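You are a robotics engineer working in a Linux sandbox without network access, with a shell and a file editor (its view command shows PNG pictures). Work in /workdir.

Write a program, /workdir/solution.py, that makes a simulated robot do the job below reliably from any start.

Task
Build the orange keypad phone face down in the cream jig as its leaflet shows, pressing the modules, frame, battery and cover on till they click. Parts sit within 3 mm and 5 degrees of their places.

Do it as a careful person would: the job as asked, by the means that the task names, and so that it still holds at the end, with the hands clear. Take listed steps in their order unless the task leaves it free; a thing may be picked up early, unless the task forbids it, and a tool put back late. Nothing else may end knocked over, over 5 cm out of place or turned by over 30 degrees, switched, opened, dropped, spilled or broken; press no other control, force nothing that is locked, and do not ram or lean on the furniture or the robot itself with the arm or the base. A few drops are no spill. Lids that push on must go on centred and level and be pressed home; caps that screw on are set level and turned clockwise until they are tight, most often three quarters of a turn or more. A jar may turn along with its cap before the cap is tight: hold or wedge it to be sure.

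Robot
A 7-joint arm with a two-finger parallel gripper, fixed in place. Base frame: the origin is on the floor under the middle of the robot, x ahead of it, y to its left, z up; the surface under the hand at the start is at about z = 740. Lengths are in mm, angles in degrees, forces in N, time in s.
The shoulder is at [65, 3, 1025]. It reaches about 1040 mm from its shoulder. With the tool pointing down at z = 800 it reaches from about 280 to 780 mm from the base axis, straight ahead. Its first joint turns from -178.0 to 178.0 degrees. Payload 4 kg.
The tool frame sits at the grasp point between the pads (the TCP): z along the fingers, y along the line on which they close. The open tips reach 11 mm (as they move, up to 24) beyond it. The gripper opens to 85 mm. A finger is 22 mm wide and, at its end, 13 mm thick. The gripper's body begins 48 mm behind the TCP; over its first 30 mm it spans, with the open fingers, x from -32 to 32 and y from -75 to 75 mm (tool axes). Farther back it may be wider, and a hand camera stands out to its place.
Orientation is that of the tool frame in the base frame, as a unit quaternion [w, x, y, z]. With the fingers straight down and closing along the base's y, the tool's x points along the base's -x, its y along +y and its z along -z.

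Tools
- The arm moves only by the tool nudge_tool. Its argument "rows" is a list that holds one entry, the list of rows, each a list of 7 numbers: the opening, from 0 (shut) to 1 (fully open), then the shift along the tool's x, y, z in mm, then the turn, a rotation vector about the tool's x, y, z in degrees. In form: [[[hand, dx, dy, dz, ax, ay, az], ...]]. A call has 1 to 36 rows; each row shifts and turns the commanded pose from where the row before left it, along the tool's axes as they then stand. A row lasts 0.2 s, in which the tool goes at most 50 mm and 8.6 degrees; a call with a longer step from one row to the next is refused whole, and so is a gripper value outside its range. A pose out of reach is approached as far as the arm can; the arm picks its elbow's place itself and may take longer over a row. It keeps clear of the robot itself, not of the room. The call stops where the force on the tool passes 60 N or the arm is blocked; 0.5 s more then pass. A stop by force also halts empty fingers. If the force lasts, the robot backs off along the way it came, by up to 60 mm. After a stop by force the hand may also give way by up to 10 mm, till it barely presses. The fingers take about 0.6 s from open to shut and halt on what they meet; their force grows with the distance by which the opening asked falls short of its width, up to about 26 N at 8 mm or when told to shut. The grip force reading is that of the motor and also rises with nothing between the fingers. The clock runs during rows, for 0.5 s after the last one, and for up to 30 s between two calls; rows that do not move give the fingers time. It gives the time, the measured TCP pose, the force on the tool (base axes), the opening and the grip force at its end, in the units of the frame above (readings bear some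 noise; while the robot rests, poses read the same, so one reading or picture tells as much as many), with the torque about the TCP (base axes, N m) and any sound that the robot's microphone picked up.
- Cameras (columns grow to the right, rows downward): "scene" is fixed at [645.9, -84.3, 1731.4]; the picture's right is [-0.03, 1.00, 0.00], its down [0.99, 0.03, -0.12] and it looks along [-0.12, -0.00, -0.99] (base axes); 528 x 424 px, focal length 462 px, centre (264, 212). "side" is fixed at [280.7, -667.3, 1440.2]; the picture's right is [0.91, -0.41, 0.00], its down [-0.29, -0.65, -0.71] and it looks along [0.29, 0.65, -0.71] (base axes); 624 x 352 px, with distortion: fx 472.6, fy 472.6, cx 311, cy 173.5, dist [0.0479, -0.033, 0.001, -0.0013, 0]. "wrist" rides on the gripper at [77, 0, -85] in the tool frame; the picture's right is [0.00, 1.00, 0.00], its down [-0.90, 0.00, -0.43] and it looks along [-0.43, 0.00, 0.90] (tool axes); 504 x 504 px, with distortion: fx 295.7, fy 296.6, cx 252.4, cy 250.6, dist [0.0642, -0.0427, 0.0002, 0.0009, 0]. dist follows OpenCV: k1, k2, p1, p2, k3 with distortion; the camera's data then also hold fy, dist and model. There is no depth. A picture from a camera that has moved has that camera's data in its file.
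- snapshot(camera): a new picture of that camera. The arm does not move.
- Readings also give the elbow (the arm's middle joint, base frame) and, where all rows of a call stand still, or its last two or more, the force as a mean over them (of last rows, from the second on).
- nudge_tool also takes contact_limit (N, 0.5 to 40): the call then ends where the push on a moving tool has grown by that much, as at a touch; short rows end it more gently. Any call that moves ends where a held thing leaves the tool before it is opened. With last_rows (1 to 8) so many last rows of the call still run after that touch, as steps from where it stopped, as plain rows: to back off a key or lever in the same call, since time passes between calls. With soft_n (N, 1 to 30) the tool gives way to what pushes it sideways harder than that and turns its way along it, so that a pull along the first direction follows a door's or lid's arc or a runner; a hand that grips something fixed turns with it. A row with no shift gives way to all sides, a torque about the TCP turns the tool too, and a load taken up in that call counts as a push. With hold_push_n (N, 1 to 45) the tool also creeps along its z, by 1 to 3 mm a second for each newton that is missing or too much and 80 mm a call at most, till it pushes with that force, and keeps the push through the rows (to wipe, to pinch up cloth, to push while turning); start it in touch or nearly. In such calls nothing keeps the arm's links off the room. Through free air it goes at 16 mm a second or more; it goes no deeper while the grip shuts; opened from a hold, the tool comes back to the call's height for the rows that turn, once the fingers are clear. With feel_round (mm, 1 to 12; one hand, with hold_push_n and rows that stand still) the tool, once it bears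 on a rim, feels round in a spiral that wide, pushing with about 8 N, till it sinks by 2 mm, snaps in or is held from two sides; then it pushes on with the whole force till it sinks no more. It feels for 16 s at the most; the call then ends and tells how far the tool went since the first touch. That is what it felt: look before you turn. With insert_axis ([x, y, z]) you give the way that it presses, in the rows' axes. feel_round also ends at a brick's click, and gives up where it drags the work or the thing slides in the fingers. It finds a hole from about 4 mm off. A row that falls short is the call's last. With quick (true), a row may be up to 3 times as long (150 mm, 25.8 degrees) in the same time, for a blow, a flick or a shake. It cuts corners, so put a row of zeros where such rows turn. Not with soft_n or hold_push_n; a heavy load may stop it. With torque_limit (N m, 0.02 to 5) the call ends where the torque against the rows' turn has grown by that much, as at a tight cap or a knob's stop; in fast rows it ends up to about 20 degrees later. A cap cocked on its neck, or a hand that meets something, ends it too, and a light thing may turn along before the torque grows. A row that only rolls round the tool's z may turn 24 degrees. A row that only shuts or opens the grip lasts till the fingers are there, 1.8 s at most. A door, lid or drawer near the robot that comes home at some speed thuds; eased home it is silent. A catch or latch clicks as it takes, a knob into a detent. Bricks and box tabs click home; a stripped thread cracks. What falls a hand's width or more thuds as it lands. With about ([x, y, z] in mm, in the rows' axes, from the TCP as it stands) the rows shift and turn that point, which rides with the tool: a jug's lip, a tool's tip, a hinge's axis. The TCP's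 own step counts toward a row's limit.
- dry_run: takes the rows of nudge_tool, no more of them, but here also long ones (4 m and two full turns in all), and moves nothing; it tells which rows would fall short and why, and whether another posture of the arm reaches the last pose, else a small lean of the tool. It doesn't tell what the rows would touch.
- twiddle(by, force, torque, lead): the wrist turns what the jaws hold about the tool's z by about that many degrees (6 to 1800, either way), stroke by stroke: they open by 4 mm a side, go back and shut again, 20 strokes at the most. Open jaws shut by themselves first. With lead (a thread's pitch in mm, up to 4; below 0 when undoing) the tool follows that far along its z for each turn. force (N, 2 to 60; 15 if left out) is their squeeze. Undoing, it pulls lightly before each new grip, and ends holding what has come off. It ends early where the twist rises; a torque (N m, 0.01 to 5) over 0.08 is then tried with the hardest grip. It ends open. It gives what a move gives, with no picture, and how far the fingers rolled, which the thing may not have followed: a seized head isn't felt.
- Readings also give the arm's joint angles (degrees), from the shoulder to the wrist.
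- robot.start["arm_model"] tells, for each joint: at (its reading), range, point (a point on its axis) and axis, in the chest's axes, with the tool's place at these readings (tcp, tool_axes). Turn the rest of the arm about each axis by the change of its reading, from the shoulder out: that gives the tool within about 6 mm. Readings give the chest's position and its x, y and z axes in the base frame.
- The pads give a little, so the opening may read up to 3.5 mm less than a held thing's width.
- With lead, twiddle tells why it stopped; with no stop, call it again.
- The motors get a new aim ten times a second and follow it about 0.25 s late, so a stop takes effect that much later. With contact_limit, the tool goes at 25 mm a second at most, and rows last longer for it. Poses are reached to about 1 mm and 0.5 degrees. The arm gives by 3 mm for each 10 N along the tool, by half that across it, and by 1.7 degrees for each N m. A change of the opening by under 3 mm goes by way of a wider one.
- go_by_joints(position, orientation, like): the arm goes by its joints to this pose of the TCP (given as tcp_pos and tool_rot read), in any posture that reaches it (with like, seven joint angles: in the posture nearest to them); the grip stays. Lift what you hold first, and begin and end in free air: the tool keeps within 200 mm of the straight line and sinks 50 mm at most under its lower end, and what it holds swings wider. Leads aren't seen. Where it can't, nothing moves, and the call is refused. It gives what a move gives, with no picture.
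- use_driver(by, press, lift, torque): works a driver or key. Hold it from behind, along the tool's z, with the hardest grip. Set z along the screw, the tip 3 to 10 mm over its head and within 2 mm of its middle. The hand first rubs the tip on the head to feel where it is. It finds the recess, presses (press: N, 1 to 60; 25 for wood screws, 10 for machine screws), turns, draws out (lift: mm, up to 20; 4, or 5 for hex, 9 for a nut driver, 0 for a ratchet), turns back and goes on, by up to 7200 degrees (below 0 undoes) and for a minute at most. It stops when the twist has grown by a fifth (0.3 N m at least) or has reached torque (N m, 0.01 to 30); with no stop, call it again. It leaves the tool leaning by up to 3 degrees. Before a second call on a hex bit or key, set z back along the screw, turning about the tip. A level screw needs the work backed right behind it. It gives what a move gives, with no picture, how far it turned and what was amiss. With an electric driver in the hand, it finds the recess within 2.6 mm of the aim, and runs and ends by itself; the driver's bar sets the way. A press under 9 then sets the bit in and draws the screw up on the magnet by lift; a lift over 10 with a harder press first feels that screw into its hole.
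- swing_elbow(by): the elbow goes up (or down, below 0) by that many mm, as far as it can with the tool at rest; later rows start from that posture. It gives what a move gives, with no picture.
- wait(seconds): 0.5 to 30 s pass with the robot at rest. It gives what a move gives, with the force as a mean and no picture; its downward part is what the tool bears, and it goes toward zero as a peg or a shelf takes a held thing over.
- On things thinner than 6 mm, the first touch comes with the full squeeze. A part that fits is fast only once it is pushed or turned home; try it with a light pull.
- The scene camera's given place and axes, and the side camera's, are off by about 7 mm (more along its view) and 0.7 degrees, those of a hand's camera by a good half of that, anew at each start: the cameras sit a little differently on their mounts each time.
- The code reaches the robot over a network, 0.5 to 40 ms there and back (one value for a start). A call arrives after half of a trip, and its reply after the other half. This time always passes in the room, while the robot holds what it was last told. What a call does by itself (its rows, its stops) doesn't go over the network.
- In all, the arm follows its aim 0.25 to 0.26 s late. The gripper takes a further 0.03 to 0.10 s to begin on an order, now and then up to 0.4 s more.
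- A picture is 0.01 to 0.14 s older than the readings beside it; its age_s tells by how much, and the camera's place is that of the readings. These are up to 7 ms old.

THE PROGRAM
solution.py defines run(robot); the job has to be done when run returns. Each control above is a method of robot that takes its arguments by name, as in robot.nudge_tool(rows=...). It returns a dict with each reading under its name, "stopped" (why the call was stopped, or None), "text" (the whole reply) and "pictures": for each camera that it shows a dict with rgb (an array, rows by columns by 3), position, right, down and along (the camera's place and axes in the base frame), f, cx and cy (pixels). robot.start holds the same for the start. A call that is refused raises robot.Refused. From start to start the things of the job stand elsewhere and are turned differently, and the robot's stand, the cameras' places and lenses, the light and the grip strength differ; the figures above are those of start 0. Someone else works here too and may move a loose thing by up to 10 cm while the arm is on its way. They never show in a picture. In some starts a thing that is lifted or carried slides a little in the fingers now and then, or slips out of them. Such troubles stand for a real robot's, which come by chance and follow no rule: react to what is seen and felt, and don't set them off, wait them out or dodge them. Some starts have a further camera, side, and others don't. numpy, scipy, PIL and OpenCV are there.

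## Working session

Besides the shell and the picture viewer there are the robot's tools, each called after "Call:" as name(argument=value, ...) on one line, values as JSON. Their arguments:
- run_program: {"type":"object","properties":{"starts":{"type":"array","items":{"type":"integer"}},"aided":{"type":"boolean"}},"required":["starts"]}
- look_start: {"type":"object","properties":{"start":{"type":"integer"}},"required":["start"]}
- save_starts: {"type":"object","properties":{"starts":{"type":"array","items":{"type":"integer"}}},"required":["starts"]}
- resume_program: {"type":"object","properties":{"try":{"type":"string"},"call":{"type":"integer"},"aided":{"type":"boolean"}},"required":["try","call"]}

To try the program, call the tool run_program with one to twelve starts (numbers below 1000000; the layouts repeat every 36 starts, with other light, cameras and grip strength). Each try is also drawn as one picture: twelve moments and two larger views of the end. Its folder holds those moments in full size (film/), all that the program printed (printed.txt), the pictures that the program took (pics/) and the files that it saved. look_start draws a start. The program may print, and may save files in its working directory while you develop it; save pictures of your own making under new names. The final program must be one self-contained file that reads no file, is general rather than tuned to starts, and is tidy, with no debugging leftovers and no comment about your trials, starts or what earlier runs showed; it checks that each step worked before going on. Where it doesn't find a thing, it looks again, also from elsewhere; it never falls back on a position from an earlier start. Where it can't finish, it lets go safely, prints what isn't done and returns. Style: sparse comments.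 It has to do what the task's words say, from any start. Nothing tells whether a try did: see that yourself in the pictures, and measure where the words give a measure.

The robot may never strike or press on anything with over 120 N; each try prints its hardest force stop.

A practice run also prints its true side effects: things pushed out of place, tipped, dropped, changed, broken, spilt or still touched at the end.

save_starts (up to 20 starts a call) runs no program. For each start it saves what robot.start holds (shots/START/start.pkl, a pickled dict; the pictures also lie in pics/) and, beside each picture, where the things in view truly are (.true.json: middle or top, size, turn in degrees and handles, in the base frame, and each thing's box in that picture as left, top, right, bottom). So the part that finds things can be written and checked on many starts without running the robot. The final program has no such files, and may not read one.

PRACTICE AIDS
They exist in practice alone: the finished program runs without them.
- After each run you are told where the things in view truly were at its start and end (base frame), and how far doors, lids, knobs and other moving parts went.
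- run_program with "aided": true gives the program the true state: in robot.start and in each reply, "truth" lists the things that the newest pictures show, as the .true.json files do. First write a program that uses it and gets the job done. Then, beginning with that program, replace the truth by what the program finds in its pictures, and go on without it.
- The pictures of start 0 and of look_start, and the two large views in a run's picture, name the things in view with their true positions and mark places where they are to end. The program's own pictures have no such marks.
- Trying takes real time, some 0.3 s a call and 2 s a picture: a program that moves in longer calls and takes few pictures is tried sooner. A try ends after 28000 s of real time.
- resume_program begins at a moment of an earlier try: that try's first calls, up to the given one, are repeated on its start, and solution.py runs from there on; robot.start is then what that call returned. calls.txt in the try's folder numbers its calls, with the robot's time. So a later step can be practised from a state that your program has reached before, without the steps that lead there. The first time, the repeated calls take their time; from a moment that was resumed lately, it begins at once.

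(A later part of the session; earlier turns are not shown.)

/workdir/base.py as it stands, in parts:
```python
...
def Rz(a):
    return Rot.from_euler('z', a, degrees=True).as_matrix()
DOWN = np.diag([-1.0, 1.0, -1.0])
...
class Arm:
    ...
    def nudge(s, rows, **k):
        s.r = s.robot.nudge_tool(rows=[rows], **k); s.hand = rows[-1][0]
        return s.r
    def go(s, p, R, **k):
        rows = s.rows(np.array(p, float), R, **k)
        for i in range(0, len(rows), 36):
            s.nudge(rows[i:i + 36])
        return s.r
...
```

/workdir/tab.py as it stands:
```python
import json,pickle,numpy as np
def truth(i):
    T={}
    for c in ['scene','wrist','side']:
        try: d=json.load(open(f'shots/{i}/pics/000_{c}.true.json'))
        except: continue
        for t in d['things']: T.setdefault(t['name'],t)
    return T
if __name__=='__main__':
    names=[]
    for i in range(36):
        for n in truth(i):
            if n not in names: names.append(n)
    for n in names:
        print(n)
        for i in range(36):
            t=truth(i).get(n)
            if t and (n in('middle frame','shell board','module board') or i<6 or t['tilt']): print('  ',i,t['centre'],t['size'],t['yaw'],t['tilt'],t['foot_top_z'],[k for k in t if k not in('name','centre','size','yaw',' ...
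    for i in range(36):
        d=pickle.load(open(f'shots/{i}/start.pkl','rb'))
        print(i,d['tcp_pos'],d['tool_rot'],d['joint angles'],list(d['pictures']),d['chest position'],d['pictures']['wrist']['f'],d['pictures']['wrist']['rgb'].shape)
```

View /workdir/v/mb.png

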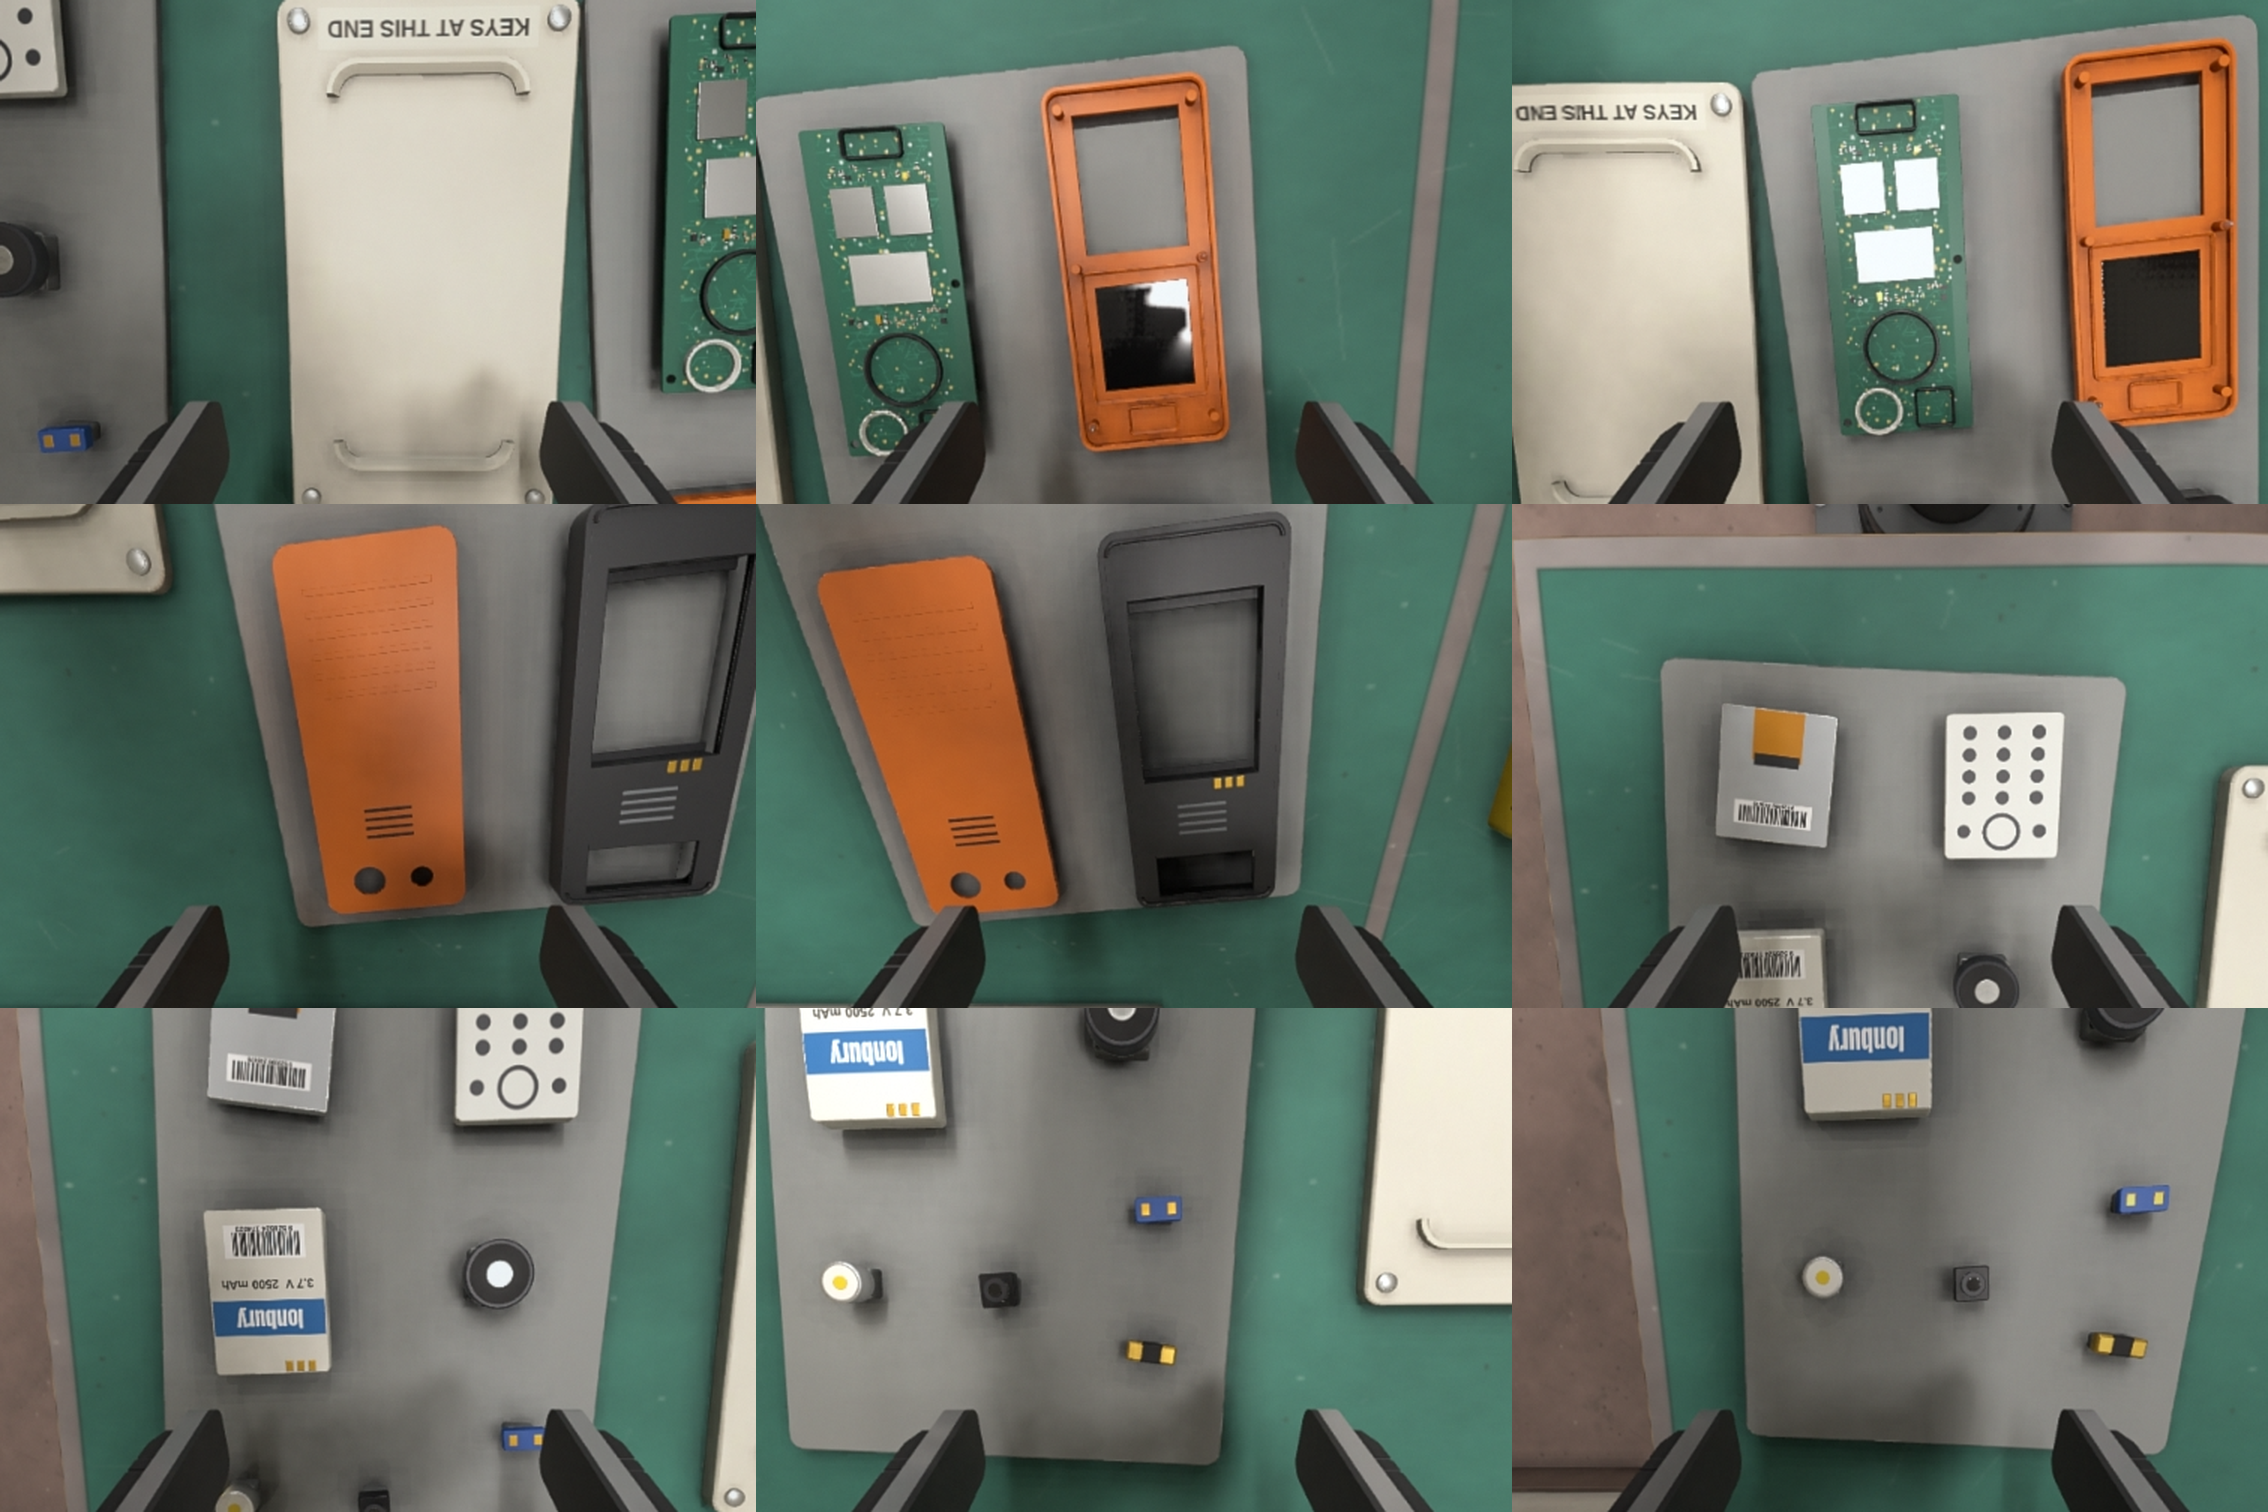

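```bash
cd /workdir; cat > kin.py <<'E'
import pickle,numpy as np
from scipy.spatial.transform import Rotation as Rot
from scipy.optimize import least_squares
from base import *
def model(d):
    m=d['arm_model']; return m,np.array(d['chest position'])
def fk(m,q,pts=False):
    R=np.eye(3);t=np.zeros(3);P=[]
    for a,p,q0,qi in zip(m['axis'],m['point'],m['at'],q):
        a=np.array(a)/np.linalg.norm(a);p=np.array(p)
        P.append((R@p+t,R@a))
        Ri=Rot.from_rotvec(a*np.radians(qi-q0)).as_matrix()
        t=R@(p-Ri@p)+t;R=R@Ri
    if pts: return P
    return R@np.array(m['tcp'])+t,R@np.array(m['tool_axes']).T
if __name__=='__main__':
    np.set_printoptions(precision=2,suppress=True)
    for i in (0,1,3):
        d=pickle.load(open(f'shots/{i}/start.pkl','rb'));m,c=model(d)
        for p,a in fk(m,[0]*7,True): print(p,a)
        print(fk(m,[0]*7))
    for tgt in [(450,0,775),(600,0,775),(600,200,850),(780,0,775),(800,0,775),(760,250,775),(700,350,775),(600,-330,775),(770,0,850)]:
        R=Rz(180)@DOWN
        def res(q):
            p,Q=fk(m,q); return np.r_[p+c-tgt,300*Rot.from_matrix(Q.T@R).as_rotvec(),0.01*q[2]]
        s=least_squares(res,[0,40,0,80,0,60,0],bounds=np.array(m['range']).T)
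        print(tgt,s.x,s.fun[:3],np.degrees(s.fun[3:6]/300))
E
python3 kin.py
```

```text
[  60.     0.  -128.4] [0. 0. 1.]
[59.99 -5.39  0.  ] [0. 1. 0.]
[ 59.94 -11.74 210.37] [-0. -0. -1.]
[ 60.01  -5.32 420.75] [0. 1. 0.]
[ 59.96   1.04 629.16] [-0. -0. -1.]
[ 59.95   1.3  735.1 ] [0. 1. 0.]
[ 59.91   1.45 902.6 ] [ 0.  0. -1.]
(array([  59.9 ,    1.49, 1044.6 ]), array([[-1., -0., -0.],
       [ 0., -1., -0.],
       [-0., -0.,  1.]]))
[  60.     0.  -128.4] [0. 0. 1.]
[59.99 -5.38 -0.  ] [-0.  1.  0.]
[ 60.01 -11.73 210.37] [ 0.  0. -1.]
[ 59.98  -5.35 420.78] [-0.  1.  0.]
[ 59.98   0.99 629.18] [ 0.  0. -1.]
[ 59.99   1.2  735.16] [-0.  1.  0.]
[ 60.03   1.32 902.56] [ 0.  0. -1.]
(array([  60.  ,    1.32, 1044.66]), array([[-1., -0., -0.],
       [ 0., -1., -0.],
       [-0., -0.,  1.]]))
[  60.     0.  -128.4] [0. 0. 1.]
[60.04 -5.38  0.  ] [0. 1. 0.]
[ 59.97 -11.71 210.37] [ 0. -0. -1.]
[ 59.95  -5.41 420.73] [-0.  1. -0.]
[ 59.87   1.05 629.19] [ 0. -0. -1.]
[ 59.92   1.16 735.07] [-0.  1.  0.]
[ 59.89   1.31 902.57] [ 0. -0. -1.]
(array([  59.79,    1.29, 1044.57]), array([[-1., -0., -0.],
       [ 0., -1.,  0.],
       [-0.,  0.,  1.]]))
(450, 0, 775) [ -0.19  36.12  -0.   117.03   0.01  26.86   0.17] [0. 0. 0.] [0. 0. 0.]
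(600, 0, 775) [-0.13 48.48  0.   85.82  0.01 45.71  0.12] [ 0. -0.  0.] [-0. -0. -0.]
(600, 200, 850) [ 20.2   46.17  -0.    73.79   0.    60.05 -20.2 ] [-0.  0. -0.] [0. 0. 0.]
(780, 0, 775) [-0.1  76.1   0.   21.52  0.01 82.38  0.09] [0. 0. 0.] [-0.  0.  0.]
(800, 0, 775) [  1.91  84.54  99.53   2.   -99.33  95.12   0.07] [-3.37 -0.   -0.27] [-0.   -0.67  0.  ]
(760, 250, 775) [  21.7    84.76  110.16    2.   -109.97   94.95  -19.81] [-4.67 -1.67 -0.4 ] [-0.33 -0.92  0.  ]
(700, 350, 775) [ 28.57  80.71   0.    10.86   0.01  88.44 -28.58] [ 0.  0. -0.] [0. 0. 0.]
(600, -330, 775) [-31.54  59.     0.    61.02   0.01  59.98  31.54] [0. 0. 0.] [0. 0. 0.]
(770, 0, 850) [-0.1  70.16  0.   21.38  0.01 88.47  0.1 ] [ 0. -0. -0.] [0. 0. 0.]
```

```bash
cd /workdir; python3 - <<'E'
from tab import truth
import numpy as np
for n in ['front housing','rubber keypad','display module','earpiece','main board','round loudspeaker','camera block','torch lamp','buzzer motor','middle frame','block battery','battery cover']:
    L=[(i,truth(i).get(n)) for i in range(36)]
    r=sorted((round(float(np.hypot(t['centre'][0]-60,t['centre'][1]))),i) for i,t in L if t)
    y=[t['yaw'] for i,t in L if t]
    print(n,len(r),r[:2],r[-5:],min(y),max(y))
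E
cat base.py > solution.py; cat >> solution.py <<'E'

CAMAX = np.array([-0.43, 0, 0.903])
W = Rz(180) @ DOWN
def run(robot):
    a = Arm(robot)
    T = {t['name']: np.array(t['centre']) for t in robot.start['truth']}
    a.r = robot.go_by_joints(position=[520, 70, 950], orientation=[0, 1, 0, 0], like=[5, 35, 0, 80, 0, 65, -5])
    print(a.r['text'])
    def show(n, tgt=None):
        print(n, a.r['clock'], a.r['tcp_pos'], a.r['tool_rot'], a.r['wrist_force'], a.r['width'], a.r['stopped'], a.r['joint angles'])
    for i in range(3):
        a.nudge([[1, 0, 0, 0, 0, 0, 0]]); show('zero')
    a.nudge([[1, 0, 0, 40, 0, 0, 0]] * 3); show('down120')
    for i in range(2):
        a.nudge([[1, 0, 0, 0, 0, 0, 0]]); show('zero')
    for ax in range(3):
        for sgn in (1, -1):
            for i in range(8):
                r = [1, 0, 0, 0, 0, 0, 0]; r[1 + ax] = 0.3 * sgn
                a.nudge([r]); show('ax%d %+d' % (ax, sgn))
    for sgn in (1, -1):
        for i in range(5):
            a.nudge([[1, 0, 0, 0, 0, 0, 0.2 * sgn]]); show('roll')
    for tgt in ([600, 200, 830], [500, -100, 820], [700, 0, 800]):
        for i in range(6):
            a.go(tgt, W); show('go %s' % tgt)
E
```

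```text
front housing 36 [(442, 4), (461, 0)] [(582, 2), (582, 3), (593, 10), (611, 26), (651, 18)] -102.0 -81.0
rubber keypad 36 [(386, 6), (420, 31)] [(542, 8), (549, 15), (550, 7), (556, 19), (558, 2)] -102.0 -69.0
display module 36 [(423, 6), (436, 31)] [(581, 21), (583, 15), (584, 2), (586, 19), (595, 32)] -109.0 -76.0
earpiece 36 [(508, 6), (539, 33)] [(675, 18), (677, 7), (678, 8), (683, 19), (687, 2)] -100.0 -67.0
main board 36 [(433, 4), (449, 11)] [(557, 16), (559, 28), (560, 7), (581, 26), (607, 18)] -104.0 -83.0
round loudspeaker 36 [(456, 6), (490, 33)] [(617, 8), (620, 15), (622, 7), (628, 19), (631, 2)] -105.0 -72.0
camera block 36 [(554, 6), (589, 31)] [(708, 8), (718, 15), (720, 7), (726, 19), (728, 2)] -99.0 -66.0
torch lamp 36 [(574, 6), (598, 31)] [(726, 32), (735, 7), (736, 15), (743, 2), (743, 19)] -105.0 -72.0
buzzer motor 36 [(556, 6), (585, 33)] [(725, 18), (726, 7), (728, 8), (731, 19), (736, 2)] -110.0 -77.0
middle frame 36 [(361, 6), (402, 34)] [(744, 19), (748, 2), (753, 16), (754, 28), (759, 7)] -175.0 177.0
block battery 36 [(497, 6), (518, 31)] [(656, 7), (656, 32), (658, 15), (664, 2), (664, 19)] -101.0 -68.0
battery cover 36 [(593, 4), (606, 11)] [(715, 16), (718, 28), (720, 7), (734, 26), (755, 18)] -102.0 -81.0
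```

Call:
run_program(starts=[1], aided=true)

```text
start 1: the program ran to its end; ended at 71 s after 83 calls; force stops 0; side effects: none; picture: runs/006_start1/film.png
truly, at the start (base frame, mm): front housing middle [535.0, 276.0, 757.0], turned -84.0 degrees; rubber keypad middle [484.0, -48.0, 755.0], turned -90.0 degrees; display module middle [480.0, -128.0, 754.0], turned -97.0 degrees; earpiece middle [620.0, -40.0, 754.0], turned -88.0 degrees; main board middle [544.0, 187.0, 754.0], turned -86.0 degrees; round loudspeaker middle [559.0, -52.0, 755.0], turned -93.0 degrees; camera block middle [647.0, -96.0, 756.0], turned -87.0 degrees; torch lamp middle [645.0, -148.0, 756.0], turned -93.0 degrees; buzzer motor middle [670.0, -42.0, 755.0], turned -98.0 degrees; middle frame middle [694.0, 292.0, 759.0], turned -84.0 degrees; block battery middle [565.0, -132.0, 757.0], turned -89.0 degrees; battery cover middle [703.0, 203.0, 754.0], turned -84.0 degrees; module board middle [577.0, -93.0, 746.0], turned -93.0 degrees; shell board middle [619.0, 240.0, 746.0], turned -84.0 degrees
truly, at the end (base frame, mm): front housing middle [535.0, 276.0, 757.0], turned -84.0 degrees; rubber keypad middle [484.0, -48.0, 755.0], turned -90.0 degrees; display module middle [480.0, -128.0, 754.0], turned -97.0 degrees; earpiece middle [620.0, -40.0, 754.0], turned -88.0 degrees; main board middle [544.0, 187.0, 754.0], turned -86.0 degrees; round loudspeaker middle [559.0, -52.0, 755.0], turned -93.0 degrees; camera block middle [647.0, -96.0, 756.0], turned -87.0 degrees; torch lamp middle [645.0, -148.0, 756.0], turned -93.0 degrees; buzzer motor middle [670.0, -42.0, 755.0], turned -98.0 degrees; middle frame middle [694.0, 292.0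, 759.0], turned -84.0 degrees; block battery middle [565.0, -132.0, 757.0], turned -89.0 degrees; battery cover middle [703.0, 203.0, 754.0], turned -84.0 degrees; module board middle [577.0, -93.0, 746.0], turned -93.0 degrees; keypad phone leaflet middle [928.0, 73.0, 873.0], turned -91.0 degrees; shell board middle [619.0, 240.0, 746.0], turned -84.0 degrees; power bank sleeve middle [685.0, 445.0, 781.0], turned -87.0 degrees
.002] [0.9, 0.3, -0.4] 85.4 None [16.4, 48.2, -7.6, 74.2, 7.0, 58.3, -25.1]
go [600, 200, 830] 57.1 [600.2, 200.1, 830.3] [-0.004, 1.0, -0.003, 0.002] [-0.2, 0.7, -0.3] 85.4 None [15.9, 47.8, -7.9, 75.1, 6.6, 57.1, -25.1]
go [600, 200, 830] 57.8 [600.1, 199.4, 828.9] [0.001, 1.0, 0.0, 0.001] [0.4, 0.5, 0.5] 85.4 None [16.2, 48.1, -7.7, 74.9, 6.9, 57.5, -25.1]
go [600, 200, 830] 58.5 [599.0, 200.2, 830.9] [0.001, 1.0, 0.0, 0.002] [0.2, -0.2, 0.0] 85.4 None [16.3, 47.8, -7.7, 75.0, 6.9, 57.6, -25.2]
go [600, 200, 830] 59.2 [600.5, 199.5, 829.7] [0.0, 1.0, 0.001, -0.003] [0.1, -0.3, -0.5] 85.4 None [16.0, 48.4, -7.9, 74.0, 6.7, 58.5, -24.7]
go [600, 200, 830] 60.0 [600.3, 199.4, 829.7] [-0.002, 1.0, 0.001, 0.0] [-0.5, 0.0, -0.1] 85.4 None [15.9, 48.0, -7.9, 74.8, 6.8, 57.5, -24.8]
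go [500, -100, 820] 62.1 [498.6, -97.3, 819.2] [-0.003, 1.0, 0.001, 0.001] [0.6, -0.2, 0.7] 85.4 None [-19.1, 36.1, -9.1, 103.6, 7.7, 40.9, 6.0]
go [500, -100, 820] 62.8 [500.1, -100.2, 820.5] [0.004, 1.0, -0.003, -0.002] [0.8, 0.6, -0.4] 85.4 None [-18.3, 36.1, -8.3, 103.0, 8.1, 41.6, 5.0]
go [500, -100, 820] 63.5 [501.0, -100.1, 820.4] [-0.002, 1.0, 0.001, 0.001] [0.3, 0.5, -0.1] 85.4 None [-19.1, 36.2, -9.0, 103.0, 7.7, 41.4, 6.2]
go [500, -100, 820] 64.2 [499.8, -100.2, 820.1] [-0.002, 1.0, 0.001, 0.001] [0.2, -0.4, 0.5] 85.4 None [-19.2, 36.1, -9.0, 103.2, 7.7, 41.3, 6.2]
go [500, -100, 820] 64.9 [499.8, -100.7, 820.5] [0.004, 1.0, 0.001, -0.001] [0.0, -0.1, 0.4] 85.4 None [-18.5, 36.1, -8.5, 103.1, 8.2, 41.4, 5.5]
go [500, -100, 820] 65.6 [500.2, -100.1, 820.1] [-0.002, 1.0, -0.003, 0.001] [-0.6, 0.2, 0.6] 85.4 None [-19.1, 36.1, -8.8, 103.2, 7.6, 41.2, 5.8]
go [700, 0, 800] 67.3 [702.7, -1.2, 801.1] [0.003, 1.0, 0.001, -0.002] [0.6, 0.2, -0.1] 85.4 None [-2.7, 58.9, -6.5, 56.3, 6.5, 65.3, -3.3]
go [700, 0, 800] 68.3 [697.9, 0.8, 799.2] [-0.002, 1.0, 0.001, -0.001] [0.6, -0.2, 0.6] 85.4 None [-3.0, 58.3, -6.8, 58.1, 6.2, 64.0, -3.3]
go [700, 0, 800] 69.0 [700.5, -0.8, 800.3] [-0.002, 1.0, 0.001, 0.0] [0.0, 0.0, -0.4] 85.4 None [-3.1, 58.6, -6.8, 57.4, 6.2, 64.4, -3.1]
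go [700, 0, 800] 69.7 [700.3, 0.1, 799.3] [0.003, 1.0, 0.001, 0.001] [-0.1, 0.9, 0.0] 85.4 None [-2.7, 58.4, -6.5, 57.8, 6.5, 64.0, -3.5]
go [700, 0, 800] 70.4 [698.4, -0.2, 799.3] [-0.002, 1.0, -0.004, 0.0] [-0.1, 0.3, 0.0] 85.4 None [-3.0, 58.3, -6.7, 58.0, 6.1, 64.0, -3.6]
go [700, 0, 800] 71.1 [700.4, 0.3, 799.4] [0.003, 1.0, 0.001, 0.001] [-0.5, 0.5, -0.1] 85.4 None [-2.6, 58.5, -6.5, 57.7, 6.5, 64.0, -3.5]
```

```bash
cd /workdir; cut -c1-130 $(ls -d runs/*|tail -1)/printed.txt
```

```text
clock: 8.9
tcp_pos: [519.6, 69.9, 949.8]
tool_rot: [0.001, 1.0, 0.001, 0.0]
wrist_force: [0.5, -0.2, -0.1]
torque: [-0.02, -0.01, -0.03]
width: 85.4
grasp_force: 0.0
joint angles: [1.0, 26.8, -11.2, 90.7, 5.7, 63.1, -13.6]
elbow: [247.8, -5.0, 1401.7]
chest position: [0.2, 0.1, 1024.7]
chest axes: [[1.0, 0.0, 0.0], [0.0, 1.0, 0.0], [0.0, 0.0, 1.0]]
zero 9.6 [519.6, 69.9, 949.9] [0.001, 1.0, 0.001, 0.0] [-0.6, 0.7, 0.0] 85.4 None [1.0, 26.8, -11.2, 90.7, 5.8, 63.1, -13.6]
zero 10.3 [519.6, 69.8, 949.9] [0.001, 1.0, 0.001, 0.0] [-0.1, 0.3, -0.5] 85.4 None [1.0, 26.8, -11.2, 90.7, 5.8, 63.1, -13.6]
zero 11.0 [519.6, 69.9, 949.9] [0.001, 1.0, 0.001, 0.0] [0.6, 1.4, 0.3] 85.4 None [1.0, 26.8, -11.2, 90.7, 5.8, 63.1, -13.6]
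down120 12.1 [518.1, 71.0, 827.0] [0.001, 1.0, 0.001, -0.001] [-0.6, 0.1, 0.0] 85.4 None [2.7, 36.7, -9.1, 100.1, 8.0, 44.0, -15.7
zero 12.8 [518.5, 71.2, 826.9] [0.001, 1.0, 0.001, 0.0] [0.5, -1.1, 0.2] 85.4 None [2.7, 36.7, -9.1, 100.2, 8.0, 43.8, -15.8]
zero 13.5 [518.6, 71.3, 827.0] [0.001, 1.0, 0.001, 0.0] [0.8, -0.5, -0.5] 85.4 None [2.7, 36.7, -9.1, 100.2, 8.0, 43.8, -15.8]
ax0 +1 14.3 [519.5, 71.7, 827.1] [0.001, 1.0, 0.001, 0.0] [0.1, -0.2, -0.8] 85.4 None [2.7, 36.8, -9.1, 100.0, 8.0, 43.9, -15.8]
ax0 +1 15.0 [519.9, 70.6, 828.1] [0.001, 1.0, 0.001, 0.0] [0.5, 0.3, -0.1] 85.4 None [2.6, 36.7, -9.1, 99.9, 8.0, 44.1, -15.6]
ax0 +1 15.8 [519.8, 70.2, 828.5] [0.001, 1.0, 0.001, 0.0] [-0.5, -0.3, -0.5] 85.4 None [2.5, 36.6, -9.2, 99.9, 8.0, 44.1, -15.6]
ax0 +1 16.6 [519.9, 69.4, 829.3] [0.001, 1.0, 0.001, 0.0] [-0.2, 0.7, 1.3] 85.4 None [2.4, 36.6, -9.2, 99.8, 8.0, 44.3, -15.4]
ax0 +1 17.3 [520.7, 69.7, 829.1] [0.001, 1.0, 0.001, 0.0] [0.4, 0.9, -0.3] 85.4 None [2.4, 36.6, -9.2, 99.6, 8.0, 44.4, -15.4]
ax0 +1 18.0 [520.7, 69.6, 829.4] [0.001, 1.0, 0.001, 0.0] [0.6, -0.2, -0.8] 85.4 None [2.4, 36.6, -9.2, 99.7, 8.0, 44.4, -15.4]
ax0 +1 18.7 [521.7, 69.9, 829.7] [0.001, 1.0, 0.001, 0.0] [0.6, 0.2, -0.1] 85.4 None [2.5, 36.7, -9.2, 99.5, 8.0, 44.5, -15.4]
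ax0 +1 19.4 [522.3, 71.0, 829.8] [0.001, 1.0, 0.001, 0.0] [0.3, 0.2, 0.1] 85.4 None [2.6, 36.8, -9.1, 99.3, 7.9, 44.6, -15.6]
ax0 -1 20.1 [521.3, 71.0, 829.5] [0.001, 1.0, 0.001, 0.0] [-0.8, -0.5, 0.1] 85.4 None [2.6, 36.7, -9.1, 99.5, 7.9, 44.5, -15.5]
ax0 -1 20.8 [521.4, 71.0, 829.6] [0.001, 1.0, 0.001, 0.0] [0.3, -0.1, -0.5] 85.4 None [2.6, 36.7, -9.1, 99.5, 7.9, 44.5, -15.5]
ax0 -1 21.5 [521.4, 71.0, 829.6] [0.001, 1.0, 0.001, 0.0] [0.1, -0.4, -0.3] 85.4 None [2.6, 36.7, -9.1, 99.5, 7.9, 44.5, -15.5]
ax0 -1 22.2 [520.4, 70.4, 829.4] [0.001, 1.0, 0.001, 0.0] [-0.3, 0.2, 0.2] 85.4 None [2.5, 36.6, -9.1, 99.7, 7.9, 44.4, -15.5]
ax0 -1 23.0 [520.5, 70.4, 829.5] [0.001, 1.0, 0.001, 0.0] [-0.5, -0.1, 0.3] 85.4 None [2.6, 36.6, -9.2, 99.7, 7.9, 44.4, -15.5]
ax0 -1 23.7 [520.5, 70.5, 829.4] [0.001, 1.0, 0.001, 0.0] [-0.1, -0.2, -0.5] 85.4 None [2.6, 36.6, -9.2, 99.7, 7.9, 44.4, -15.5]
ax0 -1 24.4 [519.5, 68.9, 829.2] [0.001, 1.0, 0.001, 0.0] [0.2, -0.4, 0.2] 85.4 None [2.4, 36.5, -9.2, 99.9, 7.9, 44.3, -15.4]
ax0 -1 25.1 [519.7, 69.0, 829.4] [0.001, 1.0, 0.001, 0.0] [-0.3, -0.6, -0.7] 85.4 None [2.4, 36.5, -9.2, 99.9, 7.9, 44.3, -15.4]
ax1 +1 25.8 [519.6, 69.0, 829.3] [0.001, 1.0, 0.001, 0.0] [0.3, -1.7, -0.4] 85.4 None [2.4, 36.5, -9.2, 99.9, 7.9, 44.3, -15.4]
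ax1 +1 26.5 [519.6, 69.0, 829.3] [0.001, 1.0, 0.001, 0.0] [1.1, 0.7, 1.0] 85.4 None [2.4, 36.5, -9.2, 99.9, 7.9, 44.3, -15.4]
ax1 +1 27.2 [519.6, 69.0, 829.4] [0.001, 1.0, 0.001, 0.0] [0.7, -0.4, 0.3] 85.4 None [2.4, 36.5, -9.2, 99.9, 7.9, 44.3, -15.4]
ax1 +1 28.0 [519.6, 69.0, 829.4] [0.001, 1.0, 0.001, 0.0] [0.2, -0.1, 0.2] 85.4 None [2.4, 36.5, -9.2, 99.9, 7.9, 44.3, -15.4]
ax1 +1 28.7 [520.3, 68.2, 830.8] [0.001, 1.0, 0.001, 0.0] [0.1, 0.1, -0.7] 85.4 None [2.2, 36.4, -9.2, 99.8, 7.9, 44.4, -15.2]
ax1 +1 29.4 [519.3, 67.8, 830.6] [0.001, 1.0, 0.001, 0.0] [0.3, 0.0, -0.5] 85.4 None [2.2, 36.3, -9.2, 100.0, 7.9, 44.4, -15.2]
ax1 +1 30.1 [519.4, 67.9, 830.7] [0.001, 1.0, 0.001, 0.0] [0.9, 0.0, -0.3] 85.4 None [2.2, 36.3, -9.2, 99.9, 7.9, 44.4, -15.2]
ax1 +1 30.8 [519.4, 67.9, 830.6] [0.001, 1.0, 0.001, 0.0] [-0.4, -0.8, -0.6] 85.4 None [2.2, 36.3, -9.2, 100.0, 7.9, 44.4, -15.2]
ax1 -1 31.5 [519.9, 66.6, 830.6] [0.001, 1.0, 0.001, 0.0] [0.4, -0.2, 0.5] 85.4 None [2.1, 36.3, -9.2, 99.9, 7.9, 44.4, -15.1]
ax1 -1 32.2 [519.3, 67.9, 830.3] [0.001, 1.0, 0.001, 0.0] [0.1, 0.5, -0.6] 85.4 None [2.2, 36.3, -9.2, 100.0, 7.9, 44.4, -15.2]
ax1 -1 33.0 [519.4, 67.8, 830.5] [0.001, 1.0, 0.001, 0.0] [0.5, -0.9, -0.3] 85.4 None [2.2, 36.3, -9.2, 100.0, 7.9, 44.4, -15.2]
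ax1 -1 33.7 [520.0, 69.1, 829.5] [0.001, 1.0, 0.001, 0.0] [0.1, 0.0, 0.1] 85.4 None [2.4, 36.5, -9.1, 99.8, 7.9, 44.3, -15.4]
ax1 -1 34.4 [519.9, 69.1, 829.6] [0.001, 1.0, 0.001, 0.0] [0.1, 0.2, -0.9] 85.4 None [2.4, 36.5, -9.1, 99.8, 7.9, 44.3, -15.4]
ax1 -1 35.1 [520.0, 69.1, 829.6] [0.001, 1.0, 0.001, 0.0] [0.7, -0.2, 0.7] 85.4 None [2.4, 36.5, -9.1, 99.8, 7.9, 44.3, -15.4]
ax1 -1 35.8 [519.5, 70.1, 829.7] [0.001, 1.0, 0.001, 0.0] [-0.8, 0.4, -0.9] 85.4 None [2.5, 36.5, -9.1, 99.9, 7.9, 44.3, -15.5]
ax1 -1 36.5 [519.6, 70.0, 829.8] [0.001, 1.0, 0.001, 0.0] [0.0, 0.4, -0.8] 85.4 None [2.5, 36.5, -9.1, 99.9, 7.9, 44.3, -15.5]
ax2 +1 37.2 [519.5, 70.0, 829.8] [0.001, 1.0, 0.001, 0.0] [-0.2, -0.1, 0.3] 85.4 None [2.5, 36.5, -9.1, 99.9, 7.9, 44.3, -15.5]
ax2 +1 38.0 [520.7, 70.6, 829.9] [0.001, 1.0, 0.001, 0.0] [0.5, 0.5, -0.4] 85.4 None [2.6, 36.6, -9.1, 99.6, 7.9, 44.4, -15.5]
ax2 +1 38.7 [520.5, 70.4, 828.5] [0.001, 1.0, 0.001, 0.0] [0.9, 0.5, 0.3] 85.4 None [2.6, 36.7, -9.1, 99.7, 7.9, 44.3, -15.5]
ax2 +1 39.4 [520.6, 70.4, 828.6] [0.001, 1.0, 0.001, 0.0] [-0.1, 0.1, 0.1] 85.4 None [2.6, 36.7, -9.1, 99.7, 7.9, 44.2, -15.5]
ax2 +1 40.1 [520.6, 70.4, 828.7] [0.001, 1.0, 0.001, 0.0] [1.0, 0.0, -0.5] 85.4 None [2.6, 36.7, -9.1, 99.7, 7.9, 44.2, -15.5]
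ax2 +1 40.8 [520.5, 70.3, 827.5] [0.001, 1.0, 0.001, 0.0] [-0.1, 0.4, 0.6] 85.4 None [2.6, 36.8, -9.1, 99.8, 8.0, 44.1, -15.5]
ax2 +1 41.5 [520.6, 70.3, 827.6] [0.001, 1.0, 0.001, 0.0] [0.3, 0.7, 0.1] 85.4 None [2.6, 36.8, -9.1, 99.8, 8.0, 44.1, -15.5]
ax2 +1 42.2 [520.6, 70.3, 827.6] [0.001, 1.0, 0.001, 0.0] [0.2, -0.2, -0.4] 85.4 None [2.6, 36.8, -9.1, 99.8, 8.0, 44.1, -15.5]
ax2 -1 42.9 [520.6, 70.3, 827.6] [0.001, 1.0, 0.001, 0.0] [0.2, -0.2, -0.3] 85.4 None [2.6, 36.8, -9.1, 99.8, 8.0, 44.1, -15.5]
ax2 -1 43.6 [520.9, 69.5, 827.7] [0.001, 1.0, 0.001, 0.0] [0.2, 0.3, -0.3] 85.4 None [2.5, 36.8, -9.1, 99.7, 8.0, 44.1, -15.4]
ax2 -1 44.4 [519.7, 69.8, 828.7] [0.001, 1.0, 0.001, 0.0] [-0.6, 0.0, 0.4] 85.4 None [2.5, 36.6, -9.1, 99.9, 7.9, 44.1, -15.5]
ax2 -1 45.1 [520.7, 70.3, 828.9] [0.001, 1.0, 0.001, 0.0] [0.2, 0.6, 0.7] 85.4 None [2.6, 36.7, -9.1, 99.7, 7.9, 44.3, -15.5]
ax2 -1 45.8 [520.5, 70.2, 828.7] [0.001, 1.0, 0.001, 0.0] [0.7, 1.1, 0.5] 85.4 None [2.6, 36.7, -9.1, 99.7, 7.9, 44.3, -15.5]
ax2 -1 46.5 [519.3, 69.9, 829.7] [0.001, 1.0, 0.001, 0.0] [-1.0, 0.1, 0.2] 85.4 None [2.5, 36.5, -9.1, 100.0, 7.9, 44.2, -15.5]
ax2 -1 47.2 [519.4, 70.0, 829.6] [0.001, 1.0, 0.001, 0.0] [-0.7, -0.2, -0.5] 85.4 None [2.5, 36.5, -9.1, 99.9, 7.9, 44.2, -15.5]
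ax2 -1 47.9 [519.8, 69.0, 830.7] [0.001, 1.0, 0.001, 0.0] [0.6, 0.1, -0.1] 85.4 None [2.4, 36.4, -9.1, 99.8, 7.9, 44.4, -15.3]
roll 48.6 [520.4, 70.4, 830.7] [0.001, 1.0, 0.001, 0.0] [-0.4, -0.7, 0.3] 85.4 None [2.6, 36.5, -9.1, 99.6, 7.9, 44.5, -15.5]
roll 49.4 [520.4, 70.5, 829.8] [0.001, 1.0, -0.003, 0.0] [0.4, -0.1, -0.2] 85.4 None [2.7, 36.6, -9.0, 99.7, 7.8, 44.4, -15.9]
roll 50.1 [520.5, 70.5, 829.9] [0.001, 1.0, -0.003, 0.0] [0.9, -0.6, -0.4] 85.4 None [2.7, 36.5, -9.0, 99.7, 7.8, 44.4, -15.9]
roll 50.8 [520.5, 70.6, 829.9] [0.001, 1.0, -0.008, 0.0] [-0.1, 0.1, -0.5] 85.4 None [2.8, 36.5, -8.8, 99.7, 7.7, 44.3, -16.3]
roll 51.5 [520.6, 70.5, 830.0] [0.001, 1.0, -0.008, 0.0] [0.0, -1.0, 0.8] 85.4 None [2.8, 36.5, -8.8, 99.7, 7.7, 44.3, -16.3]
roll 52.2 [520.6, 70.5, 829.9] [0.001, 1.0, -0.008, 0.0] [-0.5, -0.3, -0.2] 85.4 None [2.8, 36.5, -8.8, 99.7, 7.7, 44.3, -16.3]
roll 52.9 [520.6, 70.5, 829.9] [0.001, 1.0, -0.008, 0.0] [0.4, -0.2, -0.4] 85.4 None [2.8, 36.5, -8.8, 99.7, 7.7, 44.3, -16.3]
roll 53.6 [519.6, 70.1, 829.8] [0.001, 1.0, -0.004, 0.0] [1.2, 0.6, -0.6] 85.4 None [2.6, 36.4, -9.0, 99.9, 7.8, 44.2, -15.8]
roll 54.4 [519.9, 70.2, 829.9] [0.001, 1.0, -0.004, 0.0] [-0.2, 0.2, -0.1] 85.4 None [2.6, 36.4, -9.0, 99.9, 7.8, 44.3, -15.9]
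roll 55.1 [519.9, 70.1, 829.9] [0.001, 1.0, 0.001, 0.0] [-0.9, 0.3, 0.5] 85.4 None [2.5, 36.5, -9.1, 99.9, 7.9, 44.3, -15.5]
go [600, 200, 830] 56.4 [600.1, 200.8, 830.4] [0.003, 1.0, 0.001, -0.002] [0.9, 0.3, -0.4] 85.4 None [16.4, 48.2, -7.6, 74.2, 7.0,
go [600, 200, 830] 57.1 [600.2, 200.1, 830.3] [-0.004, 1.0, -0.003, 0.002] [-0.2, 0.7, -0.3] 85.4 None [15.9, 47.8, -7.9, 75.1, 6.
go [600, 200, 830] 57.8 [600.1, 199.4, 828.9] [0.001, 1.0, 0.0, 0.001] [0.4, 0.5, 0.5] 85.4 None [16.2, 48.1, -7.7, 74.9, 6.9, 57.
go [600, 200, 830] 58.5 [599.0, 200.2, 830.9] [0.001, 1.0, 0.0, 0.002] [0.2, -0.2, 0.0] 85.4 None [16.3, 47.8, -7.7, 75.0, 6.9, 57
go [600, 200, 830] 59.2 [600.5, 199.5, 829.7] [0.0, 1.0, 0.001, -0.003] [0.1, -0.3, -0.5] 85.4 None [16.0, 48.4, -7.9, 74.0, 6.7, 
go [600, 200, 830] 60.0 [600.3, 199.4, 829.7] [-0.002, 1.0, 0.001, 0.0] [-0.5, 0.0, -0.1] 85.4 None [15.9, 48.0, -7.9, 74.8, 6.8, 
go [500, -100, 820] 62.1 [498.6, -97.3, 819.2] [-0.003, 1.0, 0.001, 0.001] [0.6, -0.2, 0.7] 85.4 None [-19.1, 36.1, -9.1, 103.6, 7
go [500, -100, 820] 62.8 [500.1, -100.2, 820.5] [0.004, 1.0, -0.003, -0.002] [0.8, 0.6, -0.4] 85.4 None [-18.3, 36.1, -8.3, 103.0,
go [500, -100, 820] 63.5 [501.0, -100.1, 820.4] [-0.002, 1.0, 0.001, 0.001] [0.3, 0.5, -0.1] 85.4 None [-19.1, 36.2, -9.0, 103.0, 
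go [500, -100, 820] 64.2 [499.8, -100.2, 820.1] [-0.002, 1.0, 0.001, 0.001] [0.2, -0.4, 0.5] 85.4 None [-19.2, 36.1, -9.0, 103.2, 
go [500, -100, 820] 64.9 [499.8, -100.7, 820.5] [0.004, 1.0, 0.001, -0.001] [0.0, -0.1, 0.4] 85.4 None [-18.5, 36.1, -8.5, 103.1, 
go [500, -100, 820] 65.6 [500.2, -100.1, 820.1] [-0.002, 1.0, -0.003, 0.001] [-0.6, 0.2, 0.6] 85.4 None [-19.1, 36.1, -8.8, 103.2,
go [700, 0, 800] 67.3 [702.7, -1.2, 801.1] [0.003, 1.0, 0.001, -0.002] [0.6, 0.2, -0.1] 85.4 None [-2.7, 58.9, -6.5, 56.3, 6.5, 65
go [700, 0, 800] 68.3 [697.9, 0.8, 799.2] [-0.002, 1.0, 0.001, -0.001] [0.6, -0.2, 0.6] 85.4 None [-3.0, 58.3, -6.8, 58.1, 6.2, 64
go [700, 0, 800] 69.0 [700.5, -0.8, 800.3] [-0.002, 1.0, 0.001, 0.0] [0.0, 0.0, -0.4] 85.4 None [-3.1, 58.6, -6.8, 57.4, 6.2, 64.4
go [700, 0, 800] 69.7 [700.3, 0.1, 799.3] [0.003, 1.0, 0.001, 0.001] [-0.1, 0.9, 0.0] 85.4 None [-2.7, 58.4, -6.5, 57.8, 6.5, 64.0
go [700, 0, 800] 70.4 [698.4, -0.2, 799.3] [-0.002, 1.0, -0.004, 0.0] [-0.1, 0.3, 0.0] 85.4 None [-3.0, 58.3, -6.7, 58.0, 6.1, 64.
go [700, 0, 800] 71.1 [700.4, 0.3, 799.4] [0.003, 1.0, 0.001, 0.001] [-0.5, 0.5, -0.1] 85.4 None [-2.6, 58.5, -6.5, 57.7, 6.5, 64.
```

```bash
cd /workdir; cat base.py > solution.py; cat >> solution.py <<'E'

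W = Rz(180) @ DOWN
def run(robot):
    a = Arm(robot)
    a.r = robot.go_by_joints(position=[520, 70, 950], orientation=[0, 1, 0, 0], like=[5, 35, 0, 80, 0, 65, -5])
    cmd = a.p.copy(); R = a.R.copy(); log = []
    def do(n, rows, **k):
        nonlocal cmd
        a.nudge([[1, *r, 0, 0, 0] for r in rows], **k)
        for r in rows: cmd = cmd + R @ np.array(r, float)
        print(n, a.r['clock'], (a.p - cmd).round(2), a.r['tool_rot'], a.r['stopped'])
        log.append((n, cmd.copy(), a.p.copy()))
    for name, settle, k in [('tiny', [[0.01, 0, 0], [-0.01, 0, 0]] * 5, {}), ('z0.3', [[0, 0, 0.3], [0, 0, -0.3]] * 5, {}), ('z1', [[0, 0, 1]] * 5, {}), ('zero', [[0, 0, 0]] * 10, {}), ('cl', [[0, 0, 1]] * 5, {'contact_limit': 5})]:
        for d in ([30, 0, 0], [0, 30, 0], [-30, -30, 0]):
            do('big', [d] * 3)
            for i in range(3): do('  ' + name, settle, **k)
    for d in ([30, 0, 0], [0, 30, 0], [-30, -30, 0]):
        d = np.array(d) * 3
        w = np.array([3, 6, 8, 8, 6, 4, 2.5, 1.5, .8, .4, .2, .1, .05, .02]); w /= w.sum()
        do('ease', [list(d * x) for x in w])
        do('  tiny', [[0.01, 0, 0]])
    rng = np.random.default_rng(0)
    for i in range(80):
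        do('rnd', [list(rng.uniform(-1, 1, 3))])
    pickle.dump(log, open('log.pkl', 'wb'))
E
```

```text
(no output)
```

Call:
run_program(starts=[1])

```text
start 1: the program ran to its end; ended at 192 s after 147 calls; force stops 0; side effects: none; picture: runs/007_start1/film.png
truly, at the start (base frame, mm): front housing middle [535.0, 276.0, 757.0], turned -84.0 degrees; rubber keypad middle [484.0, -48.0, 755.0], turned -90.0 degrees; display module middle [480.0, -128.0, 754.0], turned -97.0 degrees; earpiece middle [620.0, -40.0, 754.0], turned -88.0 degrees; main board middle [544.0, 187.0, 754.0], turned -86.0 degrees; round loudspeaker middle [559.0, -52.0, 755.0], turned -93.0 degrees; camera block middle [647.0, -96.0, 756.0], turned -87.0 degrees; torch lamp middle [645.0, -148.0, 756.0], turned -93.0 degrees; buzzer motor middle [670.0, -42.0, 755.0], turned -98.0 degrees; middle frame middle [694.0, 292.0, 759.0], turned -84.0 degrees; block battery middle [565.0, -132.0, 757.0], turned -89.0 degrees; battery cover middle [703.0, 203.0, 754.0], turned -84.0 degrees; module board middle [577.0, -93.0, 746.0], turned -93.0 degrees; shell board middle [619.0, 240.0, 746.0], turned -84.0 degrees
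truly, at the end (base frame, mm): front housing middle [535.0, 276.0, 757.0], turned -84.0 degrees; rubber keypad middle [484.0, -48.0, 755.0], turned -90.0 degrees; display module middle [480.0, -128.0, 754.0], turned -97.0 degrees; earpiece middle [620.0, -40.0, 754.0], turned -88.0 degrees; main board middle [544.0, 187.0, 754.0], turned -86.0 degrees; round loudspeaker middle [559.0, -52.0, 755.0], turned -93.0 degrees; camera block middle [647.0, -96.0, 756.0], turned -87.0 degrees; torch lamp middle [645.0, -148.0, 756.0], turned -93.0 degrees; buzzer motor middle [670.0, -42.0, 755.0], turned -98.0 degrees; middle frame middle [694.0, 292.0, 759.0], turned -84.0 degrees; block battery middle [565.0, -132.0, 757.0], turned -89.0 degrees; battery cover middle [703.0, 203.0, 754.0], turned -84.0 degrees; module board middle [577.0, -93.0, 746.0], turned -93.0 degrees; shell board middle [619.0, 240.0, 746.0], turned -84.0 degrees; keypad phone leaflet middle [928.0, 73.0, 873.0], turned -91.0 degrees; push button middle [505.0, 455.0, 757.0], turned -90.0 degrees
1.0, 0.001, 0.0] None
rnd 162.4 [-0.29  0.85  0.27] [0.001, 1.0, 0.001, 0.0] None
rnd 163.1 [0.88 0.53 0.5 ] [0.001, 1.0, 0.001, 0.0] None
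rnd 163.8 [-0.31  1.09  0.34] [0.001, 1.0, 0.001, 0.0] None
rnd 164.6 [-0.33  0.51  0.02] [0.001, 1.0, 0.001, 0.0] None
rnd 165.3 [-1.31  1.06 -1.03] [0.001, 1.0, 0.001, 0.0] None
rnd 166.0 [-0.88  1.03 -0.82] [0.001, 1.0, 0.001, 0.0] None
rnd 166.7 [-1.6   1.05  0.16] [0.001, 1.0, 0.001, 0.0] None
rnd 167.4 [-0.73  0.99  0.31] [0.001, 1.0, 0.001, 0.0] None
rnd 168.1 [-0.25 -0.28  0.61] [0.001, 1.0, 0.001, 0.0] None
rnd 168.8 [-0.54  0.52 -0.1 ] [0.001, 1.0, 0.001, 0.0] None
rnd 169.5 [-0.15  0.44  0.09] [0.001, 1.0, 0.001, 0.0] None
rnd 170.2 [ 0.2   0.77 -0.55] [0.001, 1.0, 0.001, 0.0] None
rnd 171.0 [0.98 1.5  0.9 ] [0.001, 1.0, 0.001, 0.0] None
rnd 171.7 [0.68 1.04 0.11] [0.001, 1.0, 0.001, 0.0] None
rnd 172.4 [ 0.39  0.6  -0.46] [0.001, 1.0, 0.001, 0.0] None
rnd 173.1 [ 1.28  0.26 -0.3 ] [0.001, 1.0, 0.001, 0.0] None
rnd 173.8 [ 0.4  -0.28  0.35] [0.001, 1.0, 0.001, 0.0] None
rnd 174.5 [ 0.38  0.36 -0.12] [0.001, 1.0, 0.001, 0.0] None
rnd 175.2 [ 0.62  0.58 -0.43] [0.001, 1.0, 0.001, 0.0] None
rnd 176.0 [0.33 0.4  0.53] [0.001, 1.0, 0.001, 0.0] None
rnd 176.7 [0.77 0.53 0.57] [0.001, 1.0, 0.001, 0.0] None
rnd 177.4 [1.65 0.48 0.06] [0.001, 1.0, 0.001, 0.0] None
rnd 178.1 [ 0.83 -0.13  0.75] [0.001, 1.0, 0.001, 0.0] None
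rnd 178.8 [ 0.79 -0.5   1.08] [0.001, 1.0, 0.001, 0.0] None
rnd 179.5 [1.09 0.02 1.  ] [0.001, 1.0, 0.001, 0.0] None
rnd 180.2 [1.74 0.01 1.15] [0.001, 1.0, 0.001, 0.0] None
rnd 180.9 [0.39 0.19 0.52] [0.001, 1.0, 0.001, 0.0] None
rnd 181.7 [0.75 0.3  0.27] [0.001, 1.0, 0.001, 0.0] None
rnd 182.4 [ 0.29 -0.42  0.81] [0.001, 1.0, 0.001, 0.0] None
rnd 183.1 [ 0.12 -0.48  1.5 ] [0.001, 1.0, 0.001, 0.0] None
rnd 183.8 [0.86 0.13 0.12] [0.001, 1.0, 0.001, 0.0] None
rnd 184.5 [1.72 0.03 0.81] [0.001, 1.0, 0.001, 0.0] None
rnd 185.2 [ 1.36 -0.59 -0.07] [0.001, 1.0, 0.001, 0.0] None
rnd 185.9 [ 1.61  0.08 -0.07] [0.001, 1.0, 0.001, 0.0] None
rnd 186.7 [ 0.77 -0.17 -0.35] [0.001, 1.0, 0.001, 0.0] None
rnd 187.4 [ 0.13 -0.55  0.7 ] [0.001, 1.0, 0.001, 0.0] None
rnd 188.1 [0.69 0.6  0.54] [0.001, 1.0, 0.001, 0.0] None
rnd 188.8 [1.02 0.19 1.27] [0.001, 1.0, 0.001, 0.0] None
rnd 189.5 [ 0.47 -0.37  0.49] [0.001, 1.0, 0.001, 0.0] None
rnd 190.2 [-0.15 -0.56  0.17] [0.001, 1.0, 0.001, 0.0] None
rnd 190.9 [-0.23 -0.6   0.67] [0.001, 1.0, 0.001, 0.0] None
rnd 191.6 [-0.75 -0.42  0.04] [0.001, 1.0, 0.001, 0.0] None
```

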